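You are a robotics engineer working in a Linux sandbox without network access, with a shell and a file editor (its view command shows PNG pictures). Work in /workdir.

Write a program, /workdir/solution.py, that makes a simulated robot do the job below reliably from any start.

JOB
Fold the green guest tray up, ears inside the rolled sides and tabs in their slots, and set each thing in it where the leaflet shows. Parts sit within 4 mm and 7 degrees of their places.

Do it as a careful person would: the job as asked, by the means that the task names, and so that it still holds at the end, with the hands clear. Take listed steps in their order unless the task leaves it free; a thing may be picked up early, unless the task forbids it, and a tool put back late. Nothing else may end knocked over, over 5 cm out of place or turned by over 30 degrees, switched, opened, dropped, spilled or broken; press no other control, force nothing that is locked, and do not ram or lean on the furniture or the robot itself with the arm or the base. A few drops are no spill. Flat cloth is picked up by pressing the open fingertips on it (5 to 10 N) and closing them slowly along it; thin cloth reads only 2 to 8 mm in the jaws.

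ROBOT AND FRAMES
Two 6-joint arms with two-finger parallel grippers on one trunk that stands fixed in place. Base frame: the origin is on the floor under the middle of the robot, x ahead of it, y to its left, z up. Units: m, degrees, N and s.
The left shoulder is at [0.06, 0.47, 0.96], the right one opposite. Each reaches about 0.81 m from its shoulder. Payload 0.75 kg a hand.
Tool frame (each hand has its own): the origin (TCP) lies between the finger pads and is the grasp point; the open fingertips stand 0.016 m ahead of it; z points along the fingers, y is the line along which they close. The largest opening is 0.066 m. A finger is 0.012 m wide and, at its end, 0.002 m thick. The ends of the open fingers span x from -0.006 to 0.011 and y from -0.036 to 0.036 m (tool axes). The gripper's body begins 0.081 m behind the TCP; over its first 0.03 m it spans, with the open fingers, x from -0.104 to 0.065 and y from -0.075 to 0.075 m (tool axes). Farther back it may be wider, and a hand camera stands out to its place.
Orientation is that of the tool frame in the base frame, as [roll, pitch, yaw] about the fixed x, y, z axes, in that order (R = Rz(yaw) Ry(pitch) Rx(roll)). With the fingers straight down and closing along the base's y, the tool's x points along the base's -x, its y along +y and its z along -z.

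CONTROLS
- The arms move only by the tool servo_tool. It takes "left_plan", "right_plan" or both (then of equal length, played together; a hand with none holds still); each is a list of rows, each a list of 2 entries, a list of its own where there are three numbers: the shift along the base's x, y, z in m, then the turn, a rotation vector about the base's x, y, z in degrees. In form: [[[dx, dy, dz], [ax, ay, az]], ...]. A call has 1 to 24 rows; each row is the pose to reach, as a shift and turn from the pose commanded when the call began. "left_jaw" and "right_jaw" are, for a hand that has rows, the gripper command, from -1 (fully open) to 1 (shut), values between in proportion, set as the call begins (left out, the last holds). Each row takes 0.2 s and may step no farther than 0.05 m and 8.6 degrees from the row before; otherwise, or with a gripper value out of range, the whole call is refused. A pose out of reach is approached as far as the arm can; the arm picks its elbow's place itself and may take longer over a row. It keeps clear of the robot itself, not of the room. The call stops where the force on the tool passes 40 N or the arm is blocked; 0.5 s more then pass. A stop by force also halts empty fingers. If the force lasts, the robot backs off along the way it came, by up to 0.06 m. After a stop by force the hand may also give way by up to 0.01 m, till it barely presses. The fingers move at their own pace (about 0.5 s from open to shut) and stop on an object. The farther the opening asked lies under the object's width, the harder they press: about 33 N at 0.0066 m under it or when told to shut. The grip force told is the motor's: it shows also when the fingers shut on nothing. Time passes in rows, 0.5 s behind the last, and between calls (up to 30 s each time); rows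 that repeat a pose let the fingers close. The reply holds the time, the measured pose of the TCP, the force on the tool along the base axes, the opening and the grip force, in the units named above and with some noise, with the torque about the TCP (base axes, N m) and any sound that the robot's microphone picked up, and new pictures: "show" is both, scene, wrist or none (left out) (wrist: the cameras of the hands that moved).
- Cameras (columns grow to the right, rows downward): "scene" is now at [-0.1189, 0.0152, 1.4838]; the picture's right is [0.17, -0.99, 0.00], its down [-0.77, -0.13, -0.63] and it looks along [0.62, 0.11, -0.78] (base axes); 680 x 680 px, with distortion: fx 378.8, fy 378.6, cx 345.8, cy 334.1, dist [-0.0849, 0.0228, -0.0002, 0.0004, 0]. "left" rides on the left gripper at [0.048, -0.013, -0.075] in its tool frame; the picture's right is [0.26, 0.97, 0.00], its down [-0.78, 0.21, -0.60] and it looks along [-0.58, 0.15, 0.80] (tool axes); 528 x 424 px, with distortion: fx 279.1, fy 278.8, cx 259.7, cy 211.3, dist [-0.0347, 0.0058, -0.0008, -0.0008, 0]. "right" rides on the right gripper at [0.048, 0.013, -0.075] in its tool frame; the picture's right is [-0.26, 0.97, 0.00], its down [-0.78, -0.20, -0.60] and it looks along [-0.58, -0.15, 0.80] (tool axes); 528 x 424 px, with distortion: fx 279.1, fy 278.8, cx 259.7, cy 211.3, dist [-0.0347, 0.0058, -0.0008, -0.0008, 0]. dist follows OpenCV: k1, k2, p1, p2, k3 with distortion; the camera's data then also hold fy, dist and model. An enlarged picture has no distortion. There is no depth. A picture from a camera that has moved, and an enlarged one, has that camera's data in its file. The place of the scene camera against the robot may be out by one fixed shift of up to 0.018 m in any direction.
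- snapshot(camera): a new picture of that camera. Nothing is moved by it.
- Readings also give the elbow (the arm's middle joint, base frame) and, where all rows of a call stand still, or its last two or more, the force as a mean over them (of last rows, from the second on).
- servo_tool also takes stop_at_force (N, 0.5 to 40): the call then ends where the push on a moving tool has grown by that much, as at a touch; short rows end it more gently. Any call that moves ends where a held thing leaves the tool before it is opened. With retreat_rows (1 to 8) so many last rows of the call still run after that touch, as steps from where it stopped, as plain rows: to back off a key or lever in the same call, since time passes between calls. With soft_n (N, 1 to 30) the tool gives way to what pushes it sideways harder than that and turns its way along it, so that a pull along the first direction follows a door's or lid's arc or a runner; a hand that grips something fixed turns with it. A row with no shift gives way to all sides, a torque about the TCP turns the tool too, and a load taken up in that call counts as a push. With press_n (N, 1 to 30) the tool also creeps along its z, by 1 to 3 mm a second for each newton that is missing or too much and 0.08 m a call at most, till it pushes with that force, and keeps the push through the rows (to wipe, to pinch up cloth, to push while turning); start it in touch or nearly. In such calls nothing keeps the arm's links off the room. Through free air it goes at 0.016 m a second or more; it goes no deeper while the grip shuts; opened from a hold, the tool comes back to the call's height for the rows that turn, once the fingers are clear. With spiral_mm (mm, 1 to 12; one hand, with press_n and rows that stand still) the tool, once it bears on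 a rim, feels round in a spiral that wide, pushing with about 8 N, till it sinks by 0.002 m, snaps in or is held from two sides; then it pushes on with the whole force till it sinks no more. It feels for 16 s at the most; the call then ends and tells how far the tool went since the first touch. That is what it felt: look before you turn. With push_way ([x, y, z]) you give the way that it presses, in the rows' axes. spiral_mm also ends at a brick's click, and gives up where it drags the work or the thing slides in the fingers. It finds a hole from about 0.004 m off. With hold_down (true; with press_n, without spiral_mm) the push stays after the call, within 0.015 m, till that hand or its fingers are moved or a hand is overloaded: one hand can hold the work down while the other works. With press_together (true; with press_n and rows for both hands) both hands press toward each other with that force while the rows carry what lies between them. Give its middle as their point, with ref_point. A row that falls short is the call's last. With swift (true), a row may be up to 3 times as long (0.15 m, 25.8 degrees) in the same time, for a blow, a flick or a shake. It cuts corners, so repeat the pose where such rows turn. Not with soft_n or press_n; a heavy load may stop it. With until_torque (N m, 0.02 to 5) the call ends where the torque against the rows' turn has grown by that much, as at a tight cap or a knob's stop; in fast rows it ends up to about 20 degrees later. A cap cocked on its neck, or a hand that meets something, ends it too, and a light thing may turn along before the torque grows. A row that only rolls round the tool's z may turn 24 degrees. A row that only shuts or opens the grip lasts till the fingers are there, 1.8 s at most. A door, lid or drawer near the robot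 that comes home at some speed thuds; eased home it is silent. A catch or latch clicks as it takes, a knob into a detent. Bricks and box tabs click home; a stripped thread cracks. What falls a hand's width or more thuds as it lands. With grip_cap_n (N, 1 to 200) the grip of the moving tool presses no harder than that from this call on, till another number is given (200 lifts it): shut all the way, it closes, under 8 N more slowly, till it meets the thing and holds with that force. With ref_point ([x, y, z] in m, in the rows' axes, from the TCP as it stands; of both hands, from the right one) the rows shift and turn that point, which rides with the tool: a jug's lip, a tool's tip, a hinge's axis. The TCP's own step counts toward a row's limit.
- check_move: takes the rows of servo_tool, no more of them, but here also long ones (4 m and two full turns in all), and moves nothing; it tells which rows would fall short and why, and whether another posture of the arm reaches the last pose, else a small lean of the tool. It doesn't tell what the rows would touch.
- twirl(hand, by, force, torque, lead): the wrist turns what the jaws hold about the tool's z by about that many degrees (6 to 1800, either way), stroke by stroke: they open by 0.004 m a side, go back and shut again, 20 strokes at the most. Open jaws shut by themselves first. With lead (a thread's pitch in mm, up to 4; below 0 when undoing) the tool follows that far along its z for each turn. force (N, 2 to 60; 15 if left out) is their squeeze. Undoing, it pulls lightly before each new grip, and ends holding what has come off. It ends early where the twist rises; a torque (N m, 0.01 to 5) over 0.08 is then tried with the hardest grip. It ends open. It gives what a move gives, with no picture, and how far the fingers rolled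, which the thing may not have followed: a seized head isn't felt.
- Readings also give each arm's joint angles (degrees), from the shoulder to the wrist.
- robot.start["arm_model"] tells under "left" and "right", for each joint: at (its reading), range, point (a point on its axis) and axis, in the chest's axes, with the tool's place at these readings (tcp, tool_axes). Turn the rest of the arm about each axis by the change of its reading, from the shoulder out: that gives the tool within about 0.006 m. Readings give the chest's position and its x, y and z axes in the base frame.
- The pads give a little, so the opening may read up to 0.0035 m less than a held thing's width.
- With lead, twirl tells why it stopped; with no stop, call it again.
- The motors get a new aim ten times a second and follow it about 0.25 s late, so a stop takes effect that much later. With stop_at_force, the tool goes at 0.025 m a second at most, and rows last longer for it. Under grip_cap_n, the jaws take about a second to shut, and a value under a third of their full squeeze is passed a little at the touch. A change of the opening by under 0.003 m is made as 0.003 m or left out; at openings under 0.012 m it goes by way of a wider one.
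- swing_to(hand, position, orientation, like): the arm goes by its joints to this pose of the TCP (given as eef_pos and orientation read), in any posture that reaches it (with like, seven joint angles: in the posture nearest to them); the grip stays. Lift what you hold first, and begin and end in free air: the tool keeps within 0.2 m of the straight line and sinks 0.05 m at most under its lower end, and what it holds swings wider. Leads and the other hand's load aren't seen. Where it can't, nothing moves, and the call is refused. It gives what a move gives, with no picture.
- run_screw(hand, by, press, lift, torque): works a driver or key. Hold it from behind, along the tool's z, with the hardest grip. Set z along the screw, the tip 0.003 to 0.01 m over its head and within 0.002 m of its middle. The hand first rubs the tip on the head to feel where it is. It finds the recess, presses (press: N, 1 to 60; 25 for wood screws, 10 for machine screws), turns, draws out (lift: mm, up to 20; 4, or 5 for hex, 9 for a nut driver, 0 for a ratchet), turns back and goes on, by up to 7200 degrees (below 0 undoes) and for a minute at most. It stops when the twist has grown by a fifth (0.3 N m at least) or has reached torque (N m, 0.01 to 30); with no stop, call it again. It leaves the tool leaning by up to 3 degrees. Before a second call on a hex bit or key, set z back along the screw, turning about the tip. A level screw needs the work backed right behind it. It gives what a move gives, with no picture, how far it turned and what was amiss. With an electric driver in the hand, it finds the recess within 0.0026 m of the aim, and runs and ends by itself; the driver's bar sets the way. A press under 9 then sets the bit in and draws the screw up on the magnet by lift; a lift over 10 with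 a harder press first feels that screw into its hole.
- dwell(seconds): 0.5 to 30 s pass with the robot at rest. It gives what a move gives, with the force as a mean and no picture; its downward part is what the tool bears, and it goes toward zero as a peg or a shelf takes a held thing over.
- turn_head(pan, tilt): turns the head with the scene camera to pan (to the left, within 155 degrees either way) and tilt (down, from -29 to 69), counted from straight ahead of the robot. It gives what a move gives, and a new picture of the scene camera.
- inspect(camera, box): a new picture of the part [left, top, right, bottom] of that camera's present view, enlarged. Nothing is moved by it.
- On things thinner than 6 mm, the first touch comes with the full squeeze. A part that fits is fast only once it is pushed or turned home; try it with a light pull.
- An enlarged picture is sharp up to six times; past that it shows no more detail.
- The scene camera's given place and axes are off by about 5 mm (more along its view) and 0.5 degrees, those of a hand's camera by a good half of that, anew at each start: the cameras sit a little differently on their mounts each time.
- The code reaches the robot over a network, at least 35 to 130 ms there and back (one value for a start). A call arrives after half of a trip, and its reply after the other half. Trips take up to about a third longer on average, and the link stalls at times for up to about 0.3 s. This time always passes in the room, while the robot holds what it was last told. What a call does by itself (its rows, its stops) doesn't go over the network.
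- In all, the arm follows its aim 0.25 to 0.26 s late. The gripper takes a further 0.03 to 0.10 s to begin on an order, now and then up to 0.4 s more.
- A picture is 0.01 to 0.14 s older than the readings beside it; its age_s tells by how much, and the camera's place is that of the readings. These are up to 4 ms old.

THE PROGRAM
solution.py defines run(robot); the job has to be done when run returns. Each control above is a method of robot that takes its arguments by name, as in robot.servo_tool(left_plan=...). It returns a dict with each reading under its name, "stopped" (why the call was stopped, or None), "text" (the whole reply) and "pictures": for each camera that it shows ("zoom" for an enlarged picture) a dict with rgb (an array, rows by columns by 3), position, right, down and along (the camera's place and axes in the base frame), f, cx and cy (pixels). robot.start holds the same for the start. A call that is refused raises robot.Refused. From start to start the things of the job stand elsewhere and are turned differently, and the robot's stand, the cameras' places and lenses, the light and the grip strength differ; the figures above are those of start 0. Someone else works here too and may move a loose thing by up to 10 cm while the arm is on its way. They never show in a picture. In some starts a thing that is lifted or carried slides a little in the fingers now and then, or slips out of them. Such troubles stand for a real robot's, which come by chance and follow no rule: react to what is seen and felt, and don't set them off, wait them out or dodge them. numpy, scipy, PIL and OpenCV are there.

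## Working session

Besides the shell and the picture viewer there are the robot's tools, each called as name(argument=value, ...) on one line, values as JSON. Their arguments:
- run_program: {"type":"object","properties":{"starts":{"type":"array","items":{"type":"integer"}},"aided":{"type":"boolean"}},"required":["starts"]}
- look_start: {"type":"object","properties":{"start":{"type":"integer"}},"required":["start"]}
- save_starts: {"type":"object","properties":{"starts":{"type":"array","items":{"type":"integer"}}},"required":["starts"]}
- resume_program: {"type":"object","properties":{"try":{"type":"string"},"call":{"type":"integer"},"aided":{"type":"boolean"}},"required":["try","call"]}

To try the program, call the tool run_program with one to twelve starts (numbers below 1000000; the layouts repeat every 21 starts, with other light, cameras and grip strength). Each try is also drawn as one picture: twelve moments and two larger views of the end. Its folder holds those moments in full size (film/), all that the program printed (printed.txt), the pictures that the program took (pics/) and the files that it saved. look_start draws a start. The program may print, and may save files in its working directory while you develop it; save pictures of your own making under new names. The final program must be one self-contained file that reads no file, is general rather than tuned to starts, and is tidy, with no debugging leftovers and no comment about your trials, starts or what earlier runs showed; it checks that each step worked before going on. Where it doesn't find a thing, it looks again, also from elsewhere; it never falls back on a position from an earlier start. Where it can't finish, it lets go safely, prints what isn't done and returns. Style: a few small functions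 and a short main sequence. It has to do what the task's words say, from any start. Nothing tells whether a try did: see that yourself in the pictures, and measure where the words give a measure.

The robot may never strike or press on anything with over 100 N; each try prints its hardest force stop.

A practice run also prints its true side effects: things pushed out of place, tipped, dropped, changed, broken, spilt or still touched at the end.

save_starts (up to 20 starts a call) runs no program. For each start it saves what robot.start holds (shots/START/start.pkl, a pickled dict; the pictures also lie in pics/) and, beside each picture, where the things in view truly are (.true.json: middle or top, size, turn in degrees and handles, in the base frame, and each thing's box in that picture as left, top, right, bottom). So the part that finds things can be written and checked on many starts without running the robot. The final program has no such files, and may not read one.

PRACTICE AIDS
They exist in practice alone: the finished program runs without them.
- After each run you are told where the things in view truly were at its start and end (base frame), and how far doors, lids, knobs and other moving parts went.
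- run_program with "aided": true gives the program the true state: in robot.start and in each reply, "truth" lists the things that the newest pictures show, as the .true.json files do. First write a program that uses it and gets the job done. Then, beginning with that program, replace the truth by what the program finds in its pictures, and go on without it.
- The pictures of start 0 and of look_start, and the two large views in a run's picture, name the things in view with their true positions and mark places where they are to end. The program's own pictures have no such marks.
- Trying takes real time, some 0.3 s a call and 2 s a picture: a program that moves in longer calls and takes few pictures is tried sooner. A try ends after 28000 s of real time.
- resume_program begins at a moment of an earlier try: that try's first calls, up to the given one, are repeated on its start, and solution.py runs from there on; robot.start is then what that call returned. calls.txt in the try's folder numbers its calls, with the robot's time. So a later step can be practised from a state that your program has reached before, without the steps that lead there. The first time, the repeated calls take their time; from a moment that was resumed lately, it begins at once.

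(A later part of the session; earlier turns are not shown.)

```bash
cd /workdir && cat src/50_things.py src/55_room.py src/60_plan.py
```

```text
# ---------------------------------------------------------------- the things for the tray

COMPASS = np.array([[cos(angle), sin(angle)] for angle in range(0, 360, 9)])
CAP_WIDTH, TIN_LABEL = 20.0, 37.0


@dataclass(eq=False)
class Thing:
    """A thing to put in: its size, its look and the place that the leaflet gives it in the tray."""
    name: str
    size: tuple                 # length, width, height
    hues: tuple                 # lowest and highest hue and least saturation; None for the tin
    place: tuple
    pose: np.ndarray = None     # middle of its foot, x along its length

    @property
    def round(self):
        return self.size[0] == self.size[1]

    @property
    def bottle(self):
        return self.size[2] > WALL

    def turned_like(self, pose, other):
        """Of the poses that look the same as one, that which is turned most like another."""
        off = 0 if self.round else wrap(yaw_of(pose) - yaw_of(other), 180)
        return frame(pose[:3, 3], turn(Z, yaw_of(other) + off))

    def foot(self):
        """Points round its foot, in its own frame."""
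        reach = np.abs(COMPASS).max(1, keepdims=True) if not self.round else 1
        return np.c_[COMPASS / reach * self.size[:2] / 2, np.zeros(len(COMPASS))]

    def parts(self):
        """Points that span each convex part of a bottle or a box, in its own frame, from the bottom up."""
        def drum(width, *heights):
            return np.vstack([np.c_[width / 2 * COMPASS, [height] * len(COMPASS)] for height in heights])

        length, width, height = self.size
        if self.bottle:
            return [np.vstack([drum(width, 1, 50), drum(CAP_WIDTH, 56)]), drum(CAP_WIDTH, 59, height), drum(CAP_WIDTH, height)]
        corners = np.array(list(product((-length / 2, length / 2), (-width / 2, width / 2), (0, height))))
        return [corners, corners[1::2]]


def leaflet_things():
    return [Thing("lip balm tin", (43, 43, 20), None, (26, -55)),
            Thing("hand lotion", (31, 31, 72), (15, 40, 0.45), (28, 0)),
            Thing("mouthwash", (31, 31, 72), (185, 220, 0.25), (28, 55)),
            Thing("cotton pad box", (50, 42, 24), (-45, 6, 0.09), (-26, -42)),
            Thing("guest soap", (54, 38, 22), (39, 72, 0.3), (-26, 42))]


def coloured(view, lowest, highest, saturation):
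    """Mask of a range of hues, with the light's own colour taken out."""
    smooth = cv2.GaussianBlur(view.rgb, (0, 0), 0.8)
    neutral = smooth[np.ptp(smooth, axis=2) < 0.25 * smooth.max(2) + 1]
    white = np.median(neutral[neutral.sum(1) >= np.percentile(neutral.sum(1), 60)], 0)
    hue, colourful, value = cv2.split(cv2.cvtColor(smooth / white, cv2.COLOR_RGB2HSV))
    return opened(((hue - lowest) % 360 < highest - lowest) & (colourful > saturation) & (value > 0.15), 3)


def hull_mask(view, points):
    return view.paint([points[cv2.convexHull(np.float32(view.project(points)), returnPoints=False).ravel()]])


def silhouette(view, thing):
    return hull_mask(view, apply(thing.pose, np.vstack([thing.foot(), thing.foot() + thing.size[2] * Z])))


def silhouettes(view, things):
    return np.any([view.paint([])] + [silhouette(view, thing) for thing in things], 0)


def grain(image, faint):
    """At each pixel the direction of the edge there, as a vector at twice the angle; shorter off the edge or if it is faint."""
    down, right = np.gradient(np.atleast_3d(cv2.GaussianBlur(np.float32(image), (0, 0), 1)), axis=(0, 1))
    doubled = ((right + 1j * down)**2).sum(2)
    doubled /= ndimage.maximum_filter(np.abs(doubled), 5) + faint**2
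    return np.dstack([doubled.real, doubled.imag])


def align(view, thing, edges, patch, pose, reach):
    """Shift a pose till the thing's outlines lie on edges and take in a patch; and how well they do, up to 1."""
    middle = apply(pose, thing.parts()[-1].mean(0))
    half, far = (int(length * view.scale(middle)) + 1 for length in (70, reach))
    corner = np.round(view.project(middle)) - half
    small = copy(view)
    small.centre, small.rgb = view.centre - corner, np.empty((2 * half, 2 * half))

    def overlap(image, template):
        window = cv2.warpAffine(np.float32(image), np.c_[np.eye(2), far - corner], (2 * (half + far),) * 2)
        return cv2.matchTemplate(window, np.float32(template), cv2.TM_CCORR)

    masks = np.logical_or.accumulate(np.dstack([hull_mask(small, apply(pose, part)) for part in thing.parts()[::-1]]), 2)
    outlines = grain(masks, 0.1)
    weights = np.square(outlines).sum(2)
    scores = overlap(edges, outlines) / np.maximum(overlap(edges.any(2), weights), 0.6 * weights.sum())
    scores *= (overlap(patch, masks[..., -1]) / patch.sum())**2
    peaks = ndimage.label(scores >= scores.max() - 0.05)[0]
    peak = peaks == peaks.flat[scores.argmax()]
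    shift = np.average(pixels_of(peak), 0, scores[peak] - scores.max() + 0.051) - far
    return scores.max(), frame(view.on_level(view.project(middle) + shift, middle[2]) - middle) @ pose


def colour_clues(view, thing, usable):
    """Patches of a thing's colour that are about its size, each with the place where it would stand."""
    for patch in blobs(coloured(view, *thing.hues) & usable, 100):
        pixels = pixels_of(patch)
        middle = view.on_level(pixels.mean(0), thing.parts()[0][:, 2].mean())
        if len(pixels) > 200 * view.scale(middle)**2 and np.ptp(pixels, axis=0).max() < 130 * view.scale(middle):
            yield middle * [1, 1, 0], patch


def fit_label(view, tin, blind, middle, spread):
    """Scores and poses for the tin near a point. It mirrors what is round it, but the white label on its lid shows."""
    xs, ys = np.arange(-spread - 21, spread + 21, 0.5) + middle[:2, None]
    light, hidden = (on_grid(view, image, xs, ys, middle[2] + tin.size[2]) for image in (view.rgb.min(2), blind))
    slopes = np.array(np.gradient(cv2.GaussianBlur(np.log(light + 10), (0, 0), 1.2)))
    slopes *= (hidden == 0) / (np.linalg.norm(slopes, axis=0) + 0.004)
    across, scores = np.mgrid[-21:21.1:0.5, -21:21.1:0.5].astype(np.float32) / (TIN_LABEL / 2), 0
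    for tilt in (0, *across * 0.05, *across * -0.05):
        offsets = across + np.float32(unit(middle - view.eye)[:2, None, None] * 1.6 * tilt)
        ring = np.exp(-((np.linalg.norm(offsets, axis=0) - 1) / 0.03)**2)
        inward = sum(cv2.matchTemplate(slope, -offset * ring, cv2.TM_CCORR) for slope, offset in zip(slopes, offsets))
        seen = cv2.matchTemplate(np.float32(hidden == 0), ring, cv2.TM_CCORR)
        scores = np.maximum(scores, inward / np.maximum(seen, 0.6 * ring.sum()) - 0.05 * np.any(tilt))
    return [(scores[row, column]**2.5, flat_pose(xs[row + 42], ys[column + 42], 0, middle[2]))
            for row, column in np.argwhere((scores > 0.6) & (scores == ndimage.maximum_filter(scores, 40)))]


def fit_outline(view, thing, blind, patch, middle):
    """Score and pose for a coloured thing near a point."""
    edges, best = grain(np.log(view.rgb + 10), 0.025) * ~blind[..., None], (0, frame(middle))
    for reach, turns in ((22, range(0, 180, 6)), (6, range(-4, 5, 2)), (2, np.arange(-1.5, 1.6, 0.5))):
        poses = [best[1] @ flat_pose(0, 0, yaw) for yaw in ([0] if thing.round else turns)]
        best = max((align(view, thing, edges, patch, pose, reach) for pose in poses), key=lambda result: result[0])
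    return best


# ---------------------------------------------------------------- the surroundings

def on_grid(view, image, xs, ys, height):
    """An image as it lies on a level plane, with a row for each x."""
    return view.sample(image.astype(np.float32), view.project(np.dstack(np.meshgrid(xs, ys, height, indexing="ij"))))


def table_edge(view, middle):
    """The x at which the table's bright top ends in front."""
    xs, ys = middle[0] - np.arange(30, 280, 0.5), middle[1] + np.arange(-200, 200, 4)
    light = on_grid(view, view.rgb.mean(2), xs, ys, 0)
    bare = on_grid(view, grown(green(view), 3), xs, ys, 0) == 0
    fall = np.percentile((1 - light[8:] / (light[:-8] + 1)) * bare[8:] * bare[:-8], 60, axis=1)
    if fall.max() < 0.12:
        raise Setback("the table's edge does not show")
    first = np.argmax(fall > 0.12)
    peak = slice(max(first - 4, 0), first + 14)
    return np.average(xs[4:-4][peak], weights=np.maximum(fall[peak] - 0.08, 0)) + 1


def board_edge(view, middle, edge):
    """The y at which the wooden board of the next workplace begins."""
    ys = middle[1] + np.arange(150, 600, 1.0)
    wood = on_grid(view, coloured(view, 25, 48, 0.22), edge + np.arange(20, 240, 2.0), ys, 0).mean(0) > 0.7
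    return ys[np.argmax(wood)] if wood.any() else ys[-1]


def leaflet_pose(view, tray):
    """Middle of the leaflet's foot, from its first and its last drawing, which are dark green."""
    drawings = coloured(view, 95, 180, 0.25) & ~grown(view.paint(tray.polygons()), 3)
    middles = sorted(((pixels.min(0) + pixels.max(0)) / 2 for pixels in map(pixels_of, blobs(drawings, 1200))), key=sum)
    if len(middles) < 2:
        raise Setback("the leaflet does not show")
    first, last = view.on_level(middles[0], 218), view.on_level(middles[-1], 43)
    way = first - last
    return flat_pose(*last[:2], np.degrees(np.arctan2(way[1], way[0])) - 83.1) @ frame([-14, 121, 0])


# ---------------------------------------------------------------- room for the hands

@dataclass
class Box:
    """Something to keep clear of: a box in a frame of its own, widened all round by a radius."""
    low: tuple
    high: tuple
    pose: np.ndarray = field(default_factory=frame)
    radius: float = 0.0

    def distance(self, points):
        local = apply(inverse(self.pose), points)
        x, y, z = np.maximum(self.low - local, local - self.high).T
        aside = np.hypot(np.maximum(x, 0), np.maximum(y, 0)) + np.minimum(np.maximum(x, y), 0) - self.radius
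        return (np.hypot(np.maximum(aside, 0), np.maximum(z, 0)) + np.minimum(np.maximum(aside, z), 0)).min()


def hull(near, far, depths, spacing):
    """Points on a solid that has a rectangle (x, y, x, y) at each of two depths."""
    near, far = np.r_[near, depths[0]], np.r_[far, depths[1]]
    size = np.r_[np.maximum(near[2:4] - near[:2], far[2:4] - far[:2]), abs(depths[1] - depths[0])]
    grid = np.array(list(product(*(np.linspace(0, 1, int(length / spacing) + 2) for length in size))))
    grid = grid[(grid % 1 == 0).any(1)]
    sections = near + grid[:, 2:] * (far - near)
    return np.c_[sections[:, :2] + grid[:, :2] * (sections[:, 2:4] - sections[:, :2]), sections[:, 4]]


FINGER = np.vstack([hull((-3, 0, 8, 2), (-28, 6, 28, 26), (0, -66), 7),
                    hull((-22, 7, 22, 27), (-22, 7, 22, 27), (-66, -86), 12)])
BODY = np.vstack([hull(section, section, depths, spacing) for section, depths, spacing in (
    ((-22, -76, 26, 76), (-86, -114), 10), ((26, -25, 65, 25), (-82, -106), 10), ((-122, -24, -66, 24), (-108, -156), 14),
    ((-66, -20, -20, 20), (-128, -148), 14), ((-44, -30, 26, 30), (-114, -246), 20))])
JOINT_LOW, JOINT_HIGH = np.array([-150, -20, 0, -160, 14, -162]), np.array([150, 79, 170, 160, 122, 162])
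ENOUGH, SNUG, TOO_TIGHT = 8.0, 2.0, -8.0


def hand_points(step):
    finger = FINGER + step.jaws / 2 * Y
    return apply(step.pose, np.vstack([BODY, finger, finger * [1, -1, 1]]))


class OtherHand:
    """The hand that stands still, as something to keep clear of."""

    def __init__(self, step):
        self.points = cKDTree(hand_points(step))

    def distance(self, points):
        return min(self.points.query(points, distance_upper_bound=30)[0].min(), 30) - 7


def margin(side, steps, obstacles, touchable):
    """The least room, in mm or degrees, to the arm's limits and the obstacles; fingers may meet the touchable."""
    least = ENOUGH
    for step in steps:
        joints = solve(side, step.pose)
        least = min(least, 602 - np.linalg.norm(shoulder_to_wrist(side, step.pose)),
                    *(joints - JOINT_LOW), *(JOINT_HIGH - joints))
    if least <= TOO_TIGHT:
        return least
    points = np.array([hand_points(step) for step in steps])
    whole, body = points.reshape(-1, 3), points[:, :len(BODY)].reshape(-1, 3)
    return min([least] + [box.distance(whole) for box in obstacles] + [box.distance(body) for box in touchable])


def roomiest(options, room, enough=ENOUGH):
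    """The first option that leaves enough room, or else the one that leaves the most; and that room."""
    best = None, -np.inf
    for option in options:
        best = max(best, (option, room(option)), key=lambda result: result[1])
        if best[1] >= enough:
            break
    return best
```

```bash
cd /workdir && cat src/65_bench.py src/66_look.py src/70_fold.py
```

```text
# ---------------------------------------------------------------- the workplace

@dataclass
class Move:
    room: float
    side: int
    steps: list


@dataclass
class Bench:
    """What is known of the workplace."""
    rig: Rig
    tray: Tray
    things: list
    edge: float                 # x of the table's front edge
    board: float                # y at which the next workplace begins
    leaflet: np.ndarray
    right_end: float            # y down to which the table is known to reach
    place: np.ndarray = None    # where the tray is folded
    missed: frozenset = frozenset()     # pairs of a hand and what its camera has just failed to see

    def fixtures(self):
        leaning = frame(axes=turn(Y, 21))
        return [Box((-400, -700, -200), (175, 700, 90)), Box((0, -210, 0), (150, 210, 320), self.leaflet @ leaning),
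                Box((0, 55, 0), (5, 600, 340), frame([self.edge + 270, self.board, 0]) @ leaning),
                Box((self.edge + 8, self.board, -50), (self.edge + 400, self.board + 700, 10)),
                Box((self.edge + 90, self.board + 6, 0), (self.edge + 300, self.board + 700, 47)),
                Box((self.edge + 40, self.board + 18, 0), (self.edge + 400, self.board + 700, 35)),
                Box((self.edge + 395, -900, -50), (self.edge + 600, 900, 900))]

    def obstacles(self, but=None, padding=0):
        return self.fixtures() + [box for thing in self.things if thing is not but for box in boxes_of(thing, padding)]

    def table(self):
        return Box((self.edge, -900, -50), (900, 900, 0))

    def on_table(self, point):
        """Whether a thing could stand at a point."""
        behind, along, _ = apply(inverse(self.leaflet), point)
        return 0 < point[0] - self.edge < 400 and point[1] < self.board + 10 and (behind < -5 or abs(along) > 215)

    def panels(self, padding):
        return [Box(panel.corners.min(0) - padding * Z, panel.corners.max(0) + padding * Z, self.tray.pose @ self.tray.placed(name))
                for name, panel in PANELS.items()]

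    def sides(self):
        """Both sides, that on which the tray lies first."""
        return (LEFT, RIGHT) if self.tray.pose[1, 3] > 0 else (RIGHT, LEFT)

    def hand(self, side):
        return self.rig.hands[side == RIGHT]

    def choose(self, side, options, beside=()):
        """The move for one hand that has room. Moves are lists of steps in the tray's frame."""
        obstacles = self.obstacles(padding=-TOO_TIGHT) + [OtherHand(step.moved(self.tray.pose)) for step in beside]
        touchable = self.panels(1) + [self.table()]
        steps, room = roomiest(options, lambda steps: margin(side, moved(steps, self.tray.pose), obstacles, touchable), SNUG)
        return Move(room, side, steps)

    def choose_pair(self, holds, works, sides):
        """A hold for one hand and a move beside it for the other, which is on one of the sides."""
        def pairs():
            for side in sides:
                for steps in holds(-side):
                    hold = self.choose(-side, [steps])
                    yield hold, self.choose(side, works(side), steps[-1:]) if hold.room > TOO_TIGHT else hold

        return roomiest(pairs(), lambda pair: min(move.room for move in pair), SNUG)[0]

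    def make(self, move):
        """Go to the start of a move, check on the tray from there and make the move."""
        if move.room <= TOO_TIGHT:
            raise Setback("there is no room for the hand")
        self.rig.travel(self.hand(move.side), move.steps[0].moved(self.tray.pose))
        check_tray(self, self.hand(move.side))
        self.go(move.side, move.steps)

    def make_hold(self, hold):
        """Make a move that ends with the tray pressed down or with a long wall kept upright."""
        self.make(hold)
        if hold.steps[-1].holding:
            self.tray.angles = self.tray.angles | {("wall", np.sign(hold.steps[-1].pose[0, 3])): 90}

    def make_pair(self, holds, works, sides):
        hold, work = self.choose_pair(holds, works, sides)
        self.make_hold(hold)
        self.make(work)
        self.go(hold.side, let_go(hold.steps[-1]))

    def go(self, side, steps):
        self.rig.follow(self.hand(side), moved(steps, self.tray.pose))


def boxes_of(thing, padding):
    length, width, height = thing.size
    if not thing.round:
        return [Box((-length / 2, -width / 2, 0), (length / 2, width / 2, height + padding), thing.pose, padding)]
    drums = [(width, 56), (CAP_WIDTH, height)] if thing.bottle else [(width, height)]
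    return [Box(ZERO, (0, 0, top + padding), thing.pose, across / 2 + padding) for across, top in drums]


# ---------------------------------------------------------------- looking

PLAIN = 0.42                # the least score at which a thing counts as found
HEAD_TILT = 52


def spot(bench, view, thing, others, middle, spread, blind=False):
    """How plainly a thing shows among others within a spread round a point of the table, and its pose there."""
    pixels = np.dstack(np.indices(view.rgb.shape[:2])[::-1])
    blind = blind | silhouettes(view, others) | ~view.contains(pixels, 2)
    if thing.hues:
        x, y, _ = np.moveaxis(view.on_level(pixels), 2, 0)
        clues = colour_clues(view, thing, ~blind & (x > bench.edge - 5) & (y < bench.board))
    else:
        clues = [(pose[:3, 3], None) for _, pose in fit_label(view, thing, blind, middle * [1, 1, 0], spread)]
    found = [(0, thing.pose)]
    for point, patch in clues:
        if bench.on_table(point) and np.abs(point - middle)[:2].max() < spread:
            hidden = blind | grown(view.paint(bench.tray.between(view.eye, point + 12 * Z)), 2)
            point = point + CARD * Z * bench.tray.holds(point)
            found += [fit_outline(view, thing, hidden, patch, point)] if thing.hues else fit_label(view, thing, hidden, point, 5)
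    return max(found, key=lambda result: result[0])


def find_tray(bench):
    """Measure the tray where it should be; failing that, seek it anew, also with the head turned."""
    known = [thing for thing in bench.things if thing.pose is not None]
    for pan, anew in ((0, False), (0, True), (15, True), (-15, True)):
        tray, whole = copy(bench.tray), bench.rig.turn_head(pan, HEAD_TILT)
        if anew and not roughly_place(whole, tray):
            continue
        if measure_tray(bench.rig.zoom(tray.pose[:3, 3], 330 if tray.finished else 480), tray, known) > 0.55:
            bench.tray = tray
            return
    raise GiveUp("the tray cannot be made out")


def search_views(bench):
    """Lists of views in which to seek the things: from the head, and then from above with either hand."""
    rig, x = bench.rig, bench.edge + 170
    for ys in ((bench.board - 170, bench.right_end + 170), (bench.tray.pose[1, 3], bench.right_end - 50)):
        yield [rig.zoom(np.array([x, y, 0]), 430) for y in ys]
    for hand, start in zip(rig.hands, (bench.board, bench.right_end)):
        for inward, back in product((60, 200), (-70, 40)):
            pose = frame([x + back, start - hand.side * inward, 170], pointing(25, 90 * hand.side, 180))
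            rig.travel(hand, Step(within_reach(hand.side, pose), WIDEST))
            yield [rig.hand_view(hand)]
        rig.park(hand)


def find_things(bench):
    """Find all the things, the taller first as they hide parts of the others."""
    found = []
    for views in search_views(bench):
        for thing in sorted(set(bench.things) - set(found), key=lambda thing: -thing.size[2]):
            score, pose = max((spot(bench, view, thing, found, view.on_level(view.middle), 260) for view in views),
                              key=lambda result: result[0])
            if score > PLAIN:
                thing.pose = pose
                found.append(thing)
        if len(found) == len(bench.things):
            return
    raise GiveUp("not to be found: " + ", ".join(thing.name for thing in bench.things if thing not in found))


def look(bench):
    """Take the hands out of the way and take stock."""
    bench.rig.park_both()
    find_tray(bench)
    find_things(bench)
    bench.rig.park_both()


def confirm(bench, hand, name, seen):
    """What a hand's camera misses calls for a new look; if it misses that again, the head's camera is trusted."""
    bench.missed = bench.missed - {(hand, name)} if seen else bench.missed ^ {(hand, name)}
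    if (hand, name) in bench.missed:
        raise Setback(f"the {name} is not where it was")
    return seen


def check_tray(bench, hand):
    """Correct the tray's pose by what a hand sees of it; returns the correction."""
    tray, before = copy(bench.tray), bench.tray.pose
    sight = card_sight(bench.rig.hand_view(hand), tray, 30, bench.things)
    seen = len(sight[1][0]) > 100 and fit_pose(tray, sight, (16, 11, 7, 4, 3, 2)) > 0.5
    if confirm(bench, hand, "tray", seen and apart(tray.pose, before)[0] < 10):
        bench.tray = tray
    return bench.tray.pose @ inverse(before)


def check_thing(bench, hand, thing):
    """Correct a thing's pose by what a hand sees of it; returns the correction."""
    taller, before = [other for other in bench.things if other.size[2] > thing.size[2]], thing.pose
    view = bench.rig.hand_view(hand)
    score, pose = spot(bench, view, thing, taller, before[:3, 3], 30, grown(gripper(view), 2))
    pose = thing.turned_like(pose, before)
    if confirm(bench, hand, thing.name, score > PLAIN and in_place(pose, before, 7, 8)):
        thing.pose = pose
    return thing.pose @ inverse(before)


# ---------------------------------------------------------------- folding moves
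# A move is worked out at a site: x points outward from a crease, y along it, z up.

SET_TIME = 8.0              # a crease that is held bent this long springs back less
WALL_TORQUE = 125.0         # N mm at which the crease of a long wall gives


def wall_site(face, side):
    return mirror(face, side) @ frame([HALF_WIDTH, 0, CARD / 2])


def end_site(side):
    return mirror(1, side) @ flat_pose(0, HALF_LENGTH, 90, CARD / 2)


def arc(angle, radius, along=0.0):
    return np.array([radius * cos(angle), along, radius * sin(angle)])


def tilted(tilt, lean):
    """Axes of a hand that closes across a crease, its body tilted outward and leaning along it."""
    return turn(Y, tilt) @ turn(X, -lean) @ np.array([Y, X, -Z]).T


def touching(point, axes, jaws, spot=(3, 0, 0), **how):
    """Step that brings a spot of the hand to a point."""
    return Step(frame(point - axes @ spot, axes), jaws, **how)


def backed(step, distance, **how):
    return replace(step, pose=step.pose @ frame(-distance * Z), **how)


def raised(step, height, **how):
    return replace(step, pose=frame(height * Z) @ step.pose, **how)


def moved(steps, pose):
    return [step.moved(pose) for step in steps]


def hold_down(side, x, y, lean, force, tilt=0, jaws=0):
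    """Press the fingertips on the card."""
    down = touching([x, y, CARD], tilted(tilt, lean), jaws, (8, 0, 0))
    steps = [raised(down, 90), raised(down, 7, exact=True),
             replace(down, force=-3 * Z, pace=3), replace(down, force=-force * Z)]
    return moved(steps, mirror(1, side))


def let_go(step):
    """Take the hand off what it presses on or pinches."""
    eased = replace(step, force=ZERO, holding=False, exact=False)
    if step.holding:
        return [eased, replace(eased, jaws=30), backed(eased, 70, jaws=30)]
    return [eased, raised(eased, 90)]


def pinch(angle, along, lean):
    """Take a long wall between the fingers."""
    there = touching(arc(angle, 22, along), tilted(90 - angle, lean), 30)
    shut = replace(there, jaws=0, holding=True)
    return [backed(there, 70), backed(there, 25, exact=True), replace(there, exact=True), shut, shut]


def sweep_wall(start, along, tilt, lean):
    """Lift a long wall by its edge with the outer finger and bend it far over, so that it stays up."""
    axes = tilted(tilt, lean)
    depth = min(12, WIDEST * sin(tilt) - 3.5)

    def at(angle, point, **how):
        return touching(point, axes, WIDEST, (3, WIDEST / 2, np.interp(angle, [50, 75], [-depth, 0])), **how)

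    edge, off = arc(start, WALL, along), (6 + depth * sin(tilt)) * X
    steps = [at(0, edge + off + 75 * Z), at(0, edge + off + 20 * Z, exact=True), at(0, edge + off, exact=True)]
    for angle in (4, 10, 20, 30, 40, 50, 60, 75, 90, 105, 120, 132, 143):
        radius, early = np.interp(angle, [45, 75], [WALL, 32]), np.interp(angle, [30, 60], [1, 0])
        spring = WALL_TORQUE * min((angle - start) / (0.75 * start + 12), 1) / radius
        if angle > start + 3:
            steps.append(at(angle, arc(angle, radius, along), force=arc(angle + 90, spring) - 1.2 * early * X, pace=5))
    steps[-1].wait = SET_TIME
    steps += [at(90, arc(angle, 32, along), pace=10) for angle in (120, 100, 80, 60, 50)]
    return steps + [at(90, np.array([35, along, 75]))]


def comb_ear(lean):
    """Comb the ear of an upright wall inward with the inner finger, and bend it on against the wall."""
    def at(inward, beyond, jaws, height=18, **how):
        return touching([-inward, EAR_CREASE + beyond, height], tilted(6, lean), jaws, **how)

    return [at(-48, 30, 46, 90), at(-48, 30, 46, exact=True),
            at(-15, 30, 46, pace=6), at(1, 19, 46, pace=6), at(8, 0, 46, pace=6),
            at(15, -10, 36, pace=4), at(15, -24, 36, pace=4), at(11, -24, 24), at(5, -24, 12), at(7, -20, 22), at(7, -20, 22, 90, pace=10)]


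def keep_upright(wall, along, lean):
    """Hold the tray by a long wall and keep that wall upright."""
    steps = pinch(wall, along, lean)
    for angle in np.linspace(wall, 90, 4):
        steps.append(touching(arc(angle, 22, along), tilted(90 - angle, lean), 0, force=-7 * Z, holding=True))
    return steps


def astride(outward, height, jaws, **how):
    """Step with a finger on either side of an end wall."""
    return touching([outward, 0, height], tilted(0, 0), jaws, pace=3, **how)


def roll_flap(outer, inner, tilt):
    """Stand an end flap up with the inner finger and roll it over and down, given the slopes of its two panels."""
    def at(point, tilt, jaws=42, depth=0, pace=6, **how):
        return touching(point, tilted(tilt, 0), jaws, (3, -jaws / 2 - depth / 2, -depth), pace=pace, **how)

    if inner < 100:
        start, first = (outer + inner) / 2, 90
        steps = [at(arc(start, END_FLAP) + 9 * X, tilt, 0, 12, 20, exact=True)]
        for part in np.linspace(0, 1, 9):
            angle, late = start + part * (80 - start), max(2 * part - 1, 0)
            steps.append(at(arc(angle, END_FLAP - 11 * late), tilt, 42 * late, 12 * (1 - late), force=arc(angle + 120, 1 - late / 2)))
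    else:   # it has been rolled before and has sprung back: the outer finger brings the outer panel up
        first = 180
        steps = [at(arc(outer, 44) + arc(min(inner, 170) - 30, 32), tilt, pace=20, exact=True),
                 at([44 * cos(outer) - 26, 0, 49], tilt), at([-34, 0, 49], tilt, force=-X)]
    for angle in range(first, 211, 15):
        steps.append(at([-2, 0, 44] + arc(angle, 27), tilt * max(0, 170 - angle) / 80, force=arc(angle + 90, 1)))
    return [raised(steps[0], 50, exact=False)] + steps + [astride(-5, 22, 36), astride(-6, 11, 32)]


def press_home():
    """Pinch a rolled end together and let the fingers slide down it, which draws its tabs into their slots."""
    sliding = astride(-2.5, 6, 0, force=-12 * Z, squeeze=8)
    return [astride(-4, 11, 22), astride(-2.5, 11, 0), raised(sliding, 5), sliding, sliding, astride(-2.5, 6, 0), astride(-3, 8, 26)]
```

```bash
cd /workdir && cat src/75_steps.py src/80_carry.py src/85_order.py
```

```text
# ---------------------------------------------------------------- folding steps

LEANS = (25, 18, 32, 10, 39)
OVERHANG = 9.0


def slide(bench, goal):
    """Drag the flat blank toward a pose under the fingertips."""
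    def stroke(side, lean):
        press = hold_down(side, 0, 20, lean, 5, jaws=WIDEST)
        pull = 2.3 * way[:3, 3] / max(np.linalg.norm(way[:3, 3]), abs(yaw_of(way)) * 0.6)
        drag = replace(press[-1].moved(way), force=pull - 5 * Z, pace=7)
        return press + [replace(press[-1], force=drag.force), drag, drag] + let_go(drag)

    way, side = inverse(bench.tray.pose) @ goal, bench.sides()[0]
    bench.make(bench.choose(side, (stroke(side, lean) for lean in (15, 25, 5, 35))))
    bench.tray.pose = goal


def shift(bench, goal):
    """Take the tray by a long wall that stands, and move it to a pose."""
    def moving(side, face, along, lean):
        grip = moved(pinch(bench.tray.angles["wall", face], along, lean), wall_site(face, side))
        path = [grip[-1].moved(flat_pose(*way[:2, 3] * part, yaw_of(way) * part, 2.5)) for part in np.linspace(0, 1, 8)]
        down = raised(path[-1], -2.5, exact=True)
        return grip + [replace(step, pace=8) for step in path] + [down] + let_go(down)

    way = inverse(bench.tray.pose) @ goal
    faces = [face for face in (FRONT, BACK) if bench.tray.angles["wall", face] > STANDING]
    moves = (bench.choose(side, (moving(side, *option) for option in product(faces, (0, 40), (10, 0, 20, 30, -10))))
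             for side in bench.sides())
    bench.make(roomiest(moves, lambda move: move.room, SNUG)[0])
    bench.tray.pose = goal


def fold_wall(bench, face):
    start, jaws = bench.tray.angles["wall", face], 26 if bench.tray.angles["wall", -face] > STANDING else 48
    bench.make_pair(lambda side: (hold_down(side, face * (4 - jaws / 2), y, lean, 14, jaws=jaws) for y, lean in product((50, 70, 85), (32, 25, 39))),
                    lambda side: (moved(sweep_wall(start, along, tilt, lean), wall_site(face, side))
                                  for tilt, along, lean in product((19, 14, 9), (0, 20, 45), LEANS)), bench.sides())


def crease_back_wall(bench):
    """Tip the tray up against its back wall, which then stands off the table enough for a fingertip."""
    def tipping(side, along, lean):
        grip = moved(pinch(bench.tray.angles["wall", FRONT], along, lean), wall_site(FRONT, side))
        crease, tip, axes = np.array([HALF_WIDTH, 0, CARD / 2]), grip[-1].pose[:3, 3], grip[-1].pose[:3, :3]
        return grip + [replace(grip[-1], pose=frame(apply(swing(crease, Y, angle), tip), turn(Y, max(angle - 8, 0)) @ axes),
                               wait=SET_TIME * (angle == 55)) for angle in np.r_[2:56:2, 55, 51:14:-3]]

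    hold, tip = bench.choose_pair(
        lambda side: (hold_down(side, 76, along, lean, 7, tilt) for tilt, along, lean in product((20, 15), (50, 70), LEANS)),
        lambda side: (tipping(side, *option) for option in product((40, 55), LEANS)), bench.sides())
    bench.make(hold)
    bench.make(tip)
    bench.go(hold.side, let_go(hold.steps[-1]))
    bench.go(tip.side, tip.steps[10:3:-1] + let_go(tip.steps[4]))


def wall_holds(bench, faces):
    """For either hand, the ways to keep one of these long walls upright."""
    return lambda side: (moved(keep_upright(bench.tray.angles["wall", face], along, lean), wall_site(face, side))
                         for face, along, lean in product(faces, (55, 75), (22, 14, 30, 6)))


def fold_ear(bench, face, side):
    bench.make_pair(wall_holds(bench, [face]),
                    lambda side: (moved(comb_ear(lean), wall_site(face, side)) for lean in (12, 20, 4, 28)), [side])


def crease_end(bench, side):
    """Tip the tray up against an end flap, which then stands off the table."""
    def tipping(top, face, along, lean):
        grip = moved(keep_upright(bench.tray.angles["wall", face], along, lean), wall_site(face, side))
        crease = np.array([0, HALF_LENGTH * side, CARD / 2])
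        path = [replace(grip[-1].moved(frame(-75 * side * (1 - cos(angle)) * Y) @ swing(crease, X, -side * angle)),
                        force=-Z, wait=SET_TIME * (angle == top)) for angle in np.r_[2:top + 1:2, top - 3:0:-3, 0]]
        return grip + path + let_go(grip[-1])

    bench.make(bench.choose(side, (tipping(*way) for way in product((70, 62, 54), (FRONT, BACK), (0, 20, 45), (0, 8, -10, 16)))))


def roll_end(bench, side):
    """Roll an end flap over the ears and press it till its tabs click."""
    angles, site = bench.tray.angles, end_site(side)
    hold, roll = bench.choose_pair(
        wall_holds(bench, sorted((FRONT, BACK), key=lambda face: angles["wall", face])),
        lambda side: (moved(roll_flap(angles["outer", side], bench.tray.rolled(side), tilt) + press_home(), site)
                      for tilt in (26, 18, 10)), [side])
    bench.make_hold(hold)
    bench.rig.clicks = 0
    bench.make(roll)
    for _ in range(2):
        if not bench.rig.clicks:
            bench.go(side, moved(press_home(), site))
    bench.tray.clicked = bench.tray.clicked | {side} if bench.rig.clicks else bench.tray.clicked - {side}
    for move in (roll, hold):
        bench.go(move.side, let_go(move.steps[-1]))


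# ---------------------------------------------------------------- carrying things

HOVER = 90.0                # how far over a thing the hand looks at it, and how high it is lifted


def grips(thing):
    """Ways to hold a thing, in its own frame. The grips of one list leave it sitting alike in the hand."""
    height = 43 if thing.bottle else 9
    groups = [(thing.size[0], range(0, 360, 15))] if thing.round else [(thing.size[0], (90, 270)), (thing.size[1], (0, 180))]
    for lean, (width, azimuths) in product((0, 10, -10, 20, -20, 28, -28, 35, -35, 42), groups):
        yield [touching([0, 0, height], pointing(lean, azimuth, azimuth), width) for azimuth in azimuths]


def taking(grip, play):
    """Steps that bring the hand down round a thing, with so much play between the fingers, and lift it."""
    around, shut = replace(grip, jaws=min(grip.jaws + play, WIDEST)), replace(grip, jaws=grip.jaws - 6, holding=True)
    return [raised(around, HOVER), raised(around, 32, exact=True), replace(around, pace=8, exact=True),
            shut, shut, raised(shut, 20, pace=8), raised(shut, HOVER)]


def setting(grip):
    """Steps that set a held thing down and leave it."""
    shut, loose = replace(grip, jaws=grip.jaws - 6, holding=True), replace(grip, jaws=grip.jaws + 8)
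    return [raised(shut, HOVER), raised(shut, 48, exact=True), raised(shut, 6, pace=8, exact=True),
            replace(shut, pace=2, force=-0.5 * Z), loose, loose, raised(loose, 35, pace=7), raised(loose, HOVER)]


@dataclass
class Carry:
    """A hand, its grips on a thing, those chosen to take it and to set it down, and the room that they leave."""
    room: float
    hand: Hand = None
    alike: list = None
    takes: list = None
    sets: list = None
    goal: np.ndarray = None


def room_among_things(bench, thing):
    """A function that tells how much room a hand has in steps at a thing."""
    obstacles, table = bench.obstacles(thing) + bench.panels(1), [bench.table()]
    return lambda hand, steps: margin(hand.side, steps[:3] + steps[-4:], obstacles, table)


def ways_to_take(bench, thing, pose):
    room = room_among_things(bench, thing)
    for alike, hand in product(grips(thing), bench.rig.hands):
        options = (taking(grip.moved(pose), play) for play in (24, 14, 10) for grip in alike)
        takes, spare = roomiest(options, lambda steps: room(hand, steps))
        if spare >= 0:
            yield Carry(spare, hand, alike, takes)


def plan_carry(bench, thing, ways, goal):
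    """The roomiest plan to bring a thing to a goal, from the ways to take it. In the tray it may be a little tighter."""
    def plans():
        yield Carry(-np.inf)
        for way in ways:
            sets, spare = roomiest((setting(grip.moved(goal)) for grip in way.alike), lambda steps: room(way.hand, steps))
            yield replace(way, room=min(way.room, spare + 4 * bench.tray.holds(goal[:3, 3])), sets=sets, goal=goal)

    room = room_among_things(bench, thing)
    return roomiest(plans(), lambda plan: plan.room)[0]


def carry(bench, thing, plan):
    """Take a thing to its goal; if that goes amiss while it is held, put it back."""
    def held():
        return abs(hand.opening + 1 - plan.alike[0].jaws) < 4

    rig, hand = bench.rig, plan.hand
    rig.travel(hand, plan.takes[0])
    takes = moved(plan.takes, check_thing(bench, hand, thing))
    rig.follow(hand, takes)
    if not held():
        raise Setback(f"the {thing.name} is not in the hand")
    try:
        rig.travel(hand, plan.sets[0])
        thing.pose = frame(HOVER * Z) @ plan.goal
        rig.follow(hand, moved(plan.sets, check_tray(bench, hand) if bench.tray.holds(plan.goal[:3, 3]) else np.eye(4)))
        thing.pose = plan.goal
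    except Setback:
        if held():
            sets = setting(replace(plan.alike[0], pose=takes[2].pose))
            rig.travel(hand, sets[0])
            rig.follow(hand, sets)
        raise


# ---------------------------------------------------------------- making room

def gap_to_blank(pose, points):
    return min(Box((-x, -y, -99), (x, y, 99), pose).distance(points) for x, y in ((98.2, 155.2), (56.4, 196)))


def route(bench, place):
    """The poses that the tray has yet to go through: flat, it first has to hang its front wall over the table's edge."""
    overhanging = flat_pose(bench.edge - OVERHANG + HALF_WIDTH + WALL, place[1, 3], 0)
    return [bench.tray.pose] + [overhanging] * int(bench.tray.angles["wall", FRONT] < STANDING) + [place]


def hindrance(bench, thing, pose, place):
    """How far a thing at a pose reaches into the room needed to bring the tray to a place and fold it there."""
    foot, poses = apply(pose, thing.foot()), route(bench, place)
    lacking = [3 - gap_to_blank(blend(start, end, part), foot) for start, end in zip(poses, poses[1:]) for part in np.linspace(0, 1, 7)]
    lacking.append((58 if thing.bottle else 14) - gap_to_blank(place, foot))
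    lacking.append(-Box((0, -170, -99), (170, 170, 99), place).distance(foot) * thing.bottle)
    return max(0, *lacking)


def folding_place(bench):
    """Where both hands reach the tray and little is in the way."""
    def cost(place):
        depths = {thing: hindrance(bench, thing, thing.pose, place) for thing in bench.things}
        return abs(place[1, 3]) / 4 + sum(30 + depth * (not thing.bottle) for thing, depth in depths.items() if depth)

    x = np.clip(385, bench.edge + 66, bench.edge + 112)
    ys = [y for y in range(-95, 96, 5) if y + 238 <= bench.board and np.hypot(*SHOULDER[:2] - [x, -abs(y)]) <= 640]
    return min((flat_pose(x, y, 0) for y in ys or [bench.board - 238]), key=cost)


def free_spots(bench, thing, near):
    """Poses on the table, those near a point first, at which a thing would stand clear of everything."""
    grid = product(np.arange(40, 350, 10) + bench.edge, np.arange(bench.right_end, bench.board, 10))
    obstacles = bench.obstacles(thing) + bench.panels(1)
    for x, y in sorted(grid, key=lambda spot: np.linalg.norm(spot - near[:2])):
        pose = flat_pose(x, y, 90)
        if min(box.distance(apply(pose, thing.foot()) + 10 * Z) for box in obstacles) > 14:
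            yield pose


def put_aside(bench, thing, near, suits):
    """Carry a thing to a free spot that suits. If it cannot be taken, first move its nearest neighbour away."""
    ways = list(ways_to_take(bench, thing, thing.pose))
    if not ways:
        others = [other for other in bench.things if other is not thing and not bench.tray.holds(other.pose[:3, 3])]
        crowded, thing = thing.pose, min(others or [thing], key=lambda other: apart(other.pose, thing.pose)[0])
        ways, suits = list(ways_to_take(bench, thing, thing.pose)), lambda spot: apart(spot, crowded)[0] > 150
    spots = islice(filter(suits, free_spots(bench, thing, near)), 40 * bool(ways))
    plan, room = roomiest((plan_carry(bench, thing, ways, spot) for spot in spots), lambda plan: plan.room, 5)
    if room < 0:
        raise Setback(f"there is no way to move the {thing.name}")
    carry(bench, thing, plan)


# ---------------------------------------------------------------- the job

MOST_STEPS, MOST_SETBACKS = 60, 10


def next_fold(tray):
    """The step of the folding that is due, with its arguments."""
    angles = tray.angles
    if angles["wall", FRONT] > STANDING and angles["wall", BACK] < 9:
        return crease_back_wall,
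    for face, least in ((FRONT, STANDING), (BACK, UPRIGHT), (FRONT, UPRIGHT)):
        if angles["wall", face] < least and max(angles["ear", face, LEFT], angles["ear", face, RIGHT]) < 20:
            return fold_wall, face
    sides = [side for side in (LEFT, RIGHT) if not tray.locked(side)]
    for side, face in product(sides, (FRONT, BACK)):
        if angles["ear", face, side] < 70:
            return fold_ear, face, side
    for side in sides:
        if angles["outer", side] < 22:
            return crease_end, side
    return roll_end, sides[0]


def fold_further(bench):
    """Do one more thing toward a folded tray."""
    flat, goal = bench.tray.angles["wall", FRONT] < STANDING, route(bench, bench.place)[1]
    x, y, _ = np.abs(goal - bench.tray.pose)[:3, 3]
    hindering = [thing for thing in bench.things if hindrance(bench, thing, thing.pose, bench.place) > 4]
    if hindering:
        thing = max(hindering, key=lambda thing: thing.pose[0, 3])
        put_aside(bench, thing, thing.pose[:3, 3], lambda spot: not hindrance(bench, thing, spot, bench.place))
    elif flat and (x > 3 or y > 12 or abs(yaw_of(bench.tray.pose)) > 3):
        slide(bench, goal)
    elif not flat and not in_place(bench.tray.pose, goal, 12, 5):
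        shift(bench, goal)
    else:
        step, *arguments = next_fold(bench.tray)
        step(bench, *arguments)


def place_of(thing, tray):
    return tray.pose @ flat_pose(*np.multiply(thing.place, -tray.printed), 90, CARD)


def misplaced(bench):
    places = {thing: place_of(thing, bench.tray) for thing in bench.things}
    return [thing for thing, place in places.items() if not in_place(thing.turned_like(thing.pose, place), place, 2.5, 4)]


def set_in(bench, thing):
    """Bring a thing to its place in the tray, or else to a spot from where it can be."""
    def plan_from(pose):
        return plan_carry(bench, thing, ways_to_take(bench, thing, pose), goal)

    goal = place_of(thing, bench.tray)
    plan = plan_from(thing.pose)
    if plan.room >= 0:
        carry(bench, thing, plan)
    else:
        put_aside(bench, thing, (thing.pose[:3, 3] + goal[:3, 3]) / 2, lambda spot: plan_from(spot).room > 3)


def survey(rig):
    """Calibrate on the flat blank and take stock of the workplace."""
    rig.park_both()
    tray = Tray(np.eye(4))
    if not any(roughly_place(rig.turn_head(pan, HEAD_TILT), tray) for pan in (0, 30, -30)):
        raise Setback("the blank is not in view")
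    rig.turn_head(0, HEAD_TILT)
    scene = rig.zoom(tray.pose[:3, 3], 480)
    if not calibrate(rig, tray, scene, {hand: photograph_blank(rig, tray, hand) for hand in rig.hands}):
        raise Setback("the pictures of the blank do not agree")
    middle = tray.pose[:3, 3]
    wide = rig.zoom(middle + 30 * X, 860)
    edge = table_edge(wide, middle)
    bench = Bench(rig, tray, leaflet_things(), edge, board_edge(wide, middle, edge), leaflet_pose(wide, tray), middle[1] - 300)
    rig.back = edge + 230
    find_things(bench)
    bench.right_end = min(thing.pose[1, 3] for thing in bench.things) - 8
    bench.place = folding_place(bench)
    return bench


def advance(bench):
    """Take stock and do the next thing that is due; True if nothing is left to do."""
    look(bench)
    if not bench.tray.finished:
        fold_further(bench)
    elif misplaced(bench):
        set_in(bench, misplaced(bench)[0])
    else:
        return True
    return False


def persist(rig, step, attempts):
    """Repeat a step till it gives a result, letting go after each setback."""
    setbacks = 0
    for _ in range(attempts):
        try:
            result = step()
            if result:
                return result
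        except Setback as setback:
            print("Setback:", setback)
            rig.release()
            setbacks += 1
            if setbacks > MOST_SETBACKS:
                break
    raise GiveUp("the tries are used up")


def run(robot):
    rig, bench = Rig(robot), None
    try:
        bench = persist(rig, lambda: survey(rig), 3)
        persist(rig, lambda: advance(bench), MOST_STEPS)
        print("The tray is folded and filled.")
    except (GiveUp, Setback, robot.Refused) as reason:
        folded = bench and bench.tray.finished
        left = "placing " + ", ".join(thing.name for thing in misplaced(bench)) if folded else "folding and filling the tray"
        print(f"Not done: {left} ({reason}).")
        rig.release()
        rig.park_both()
```

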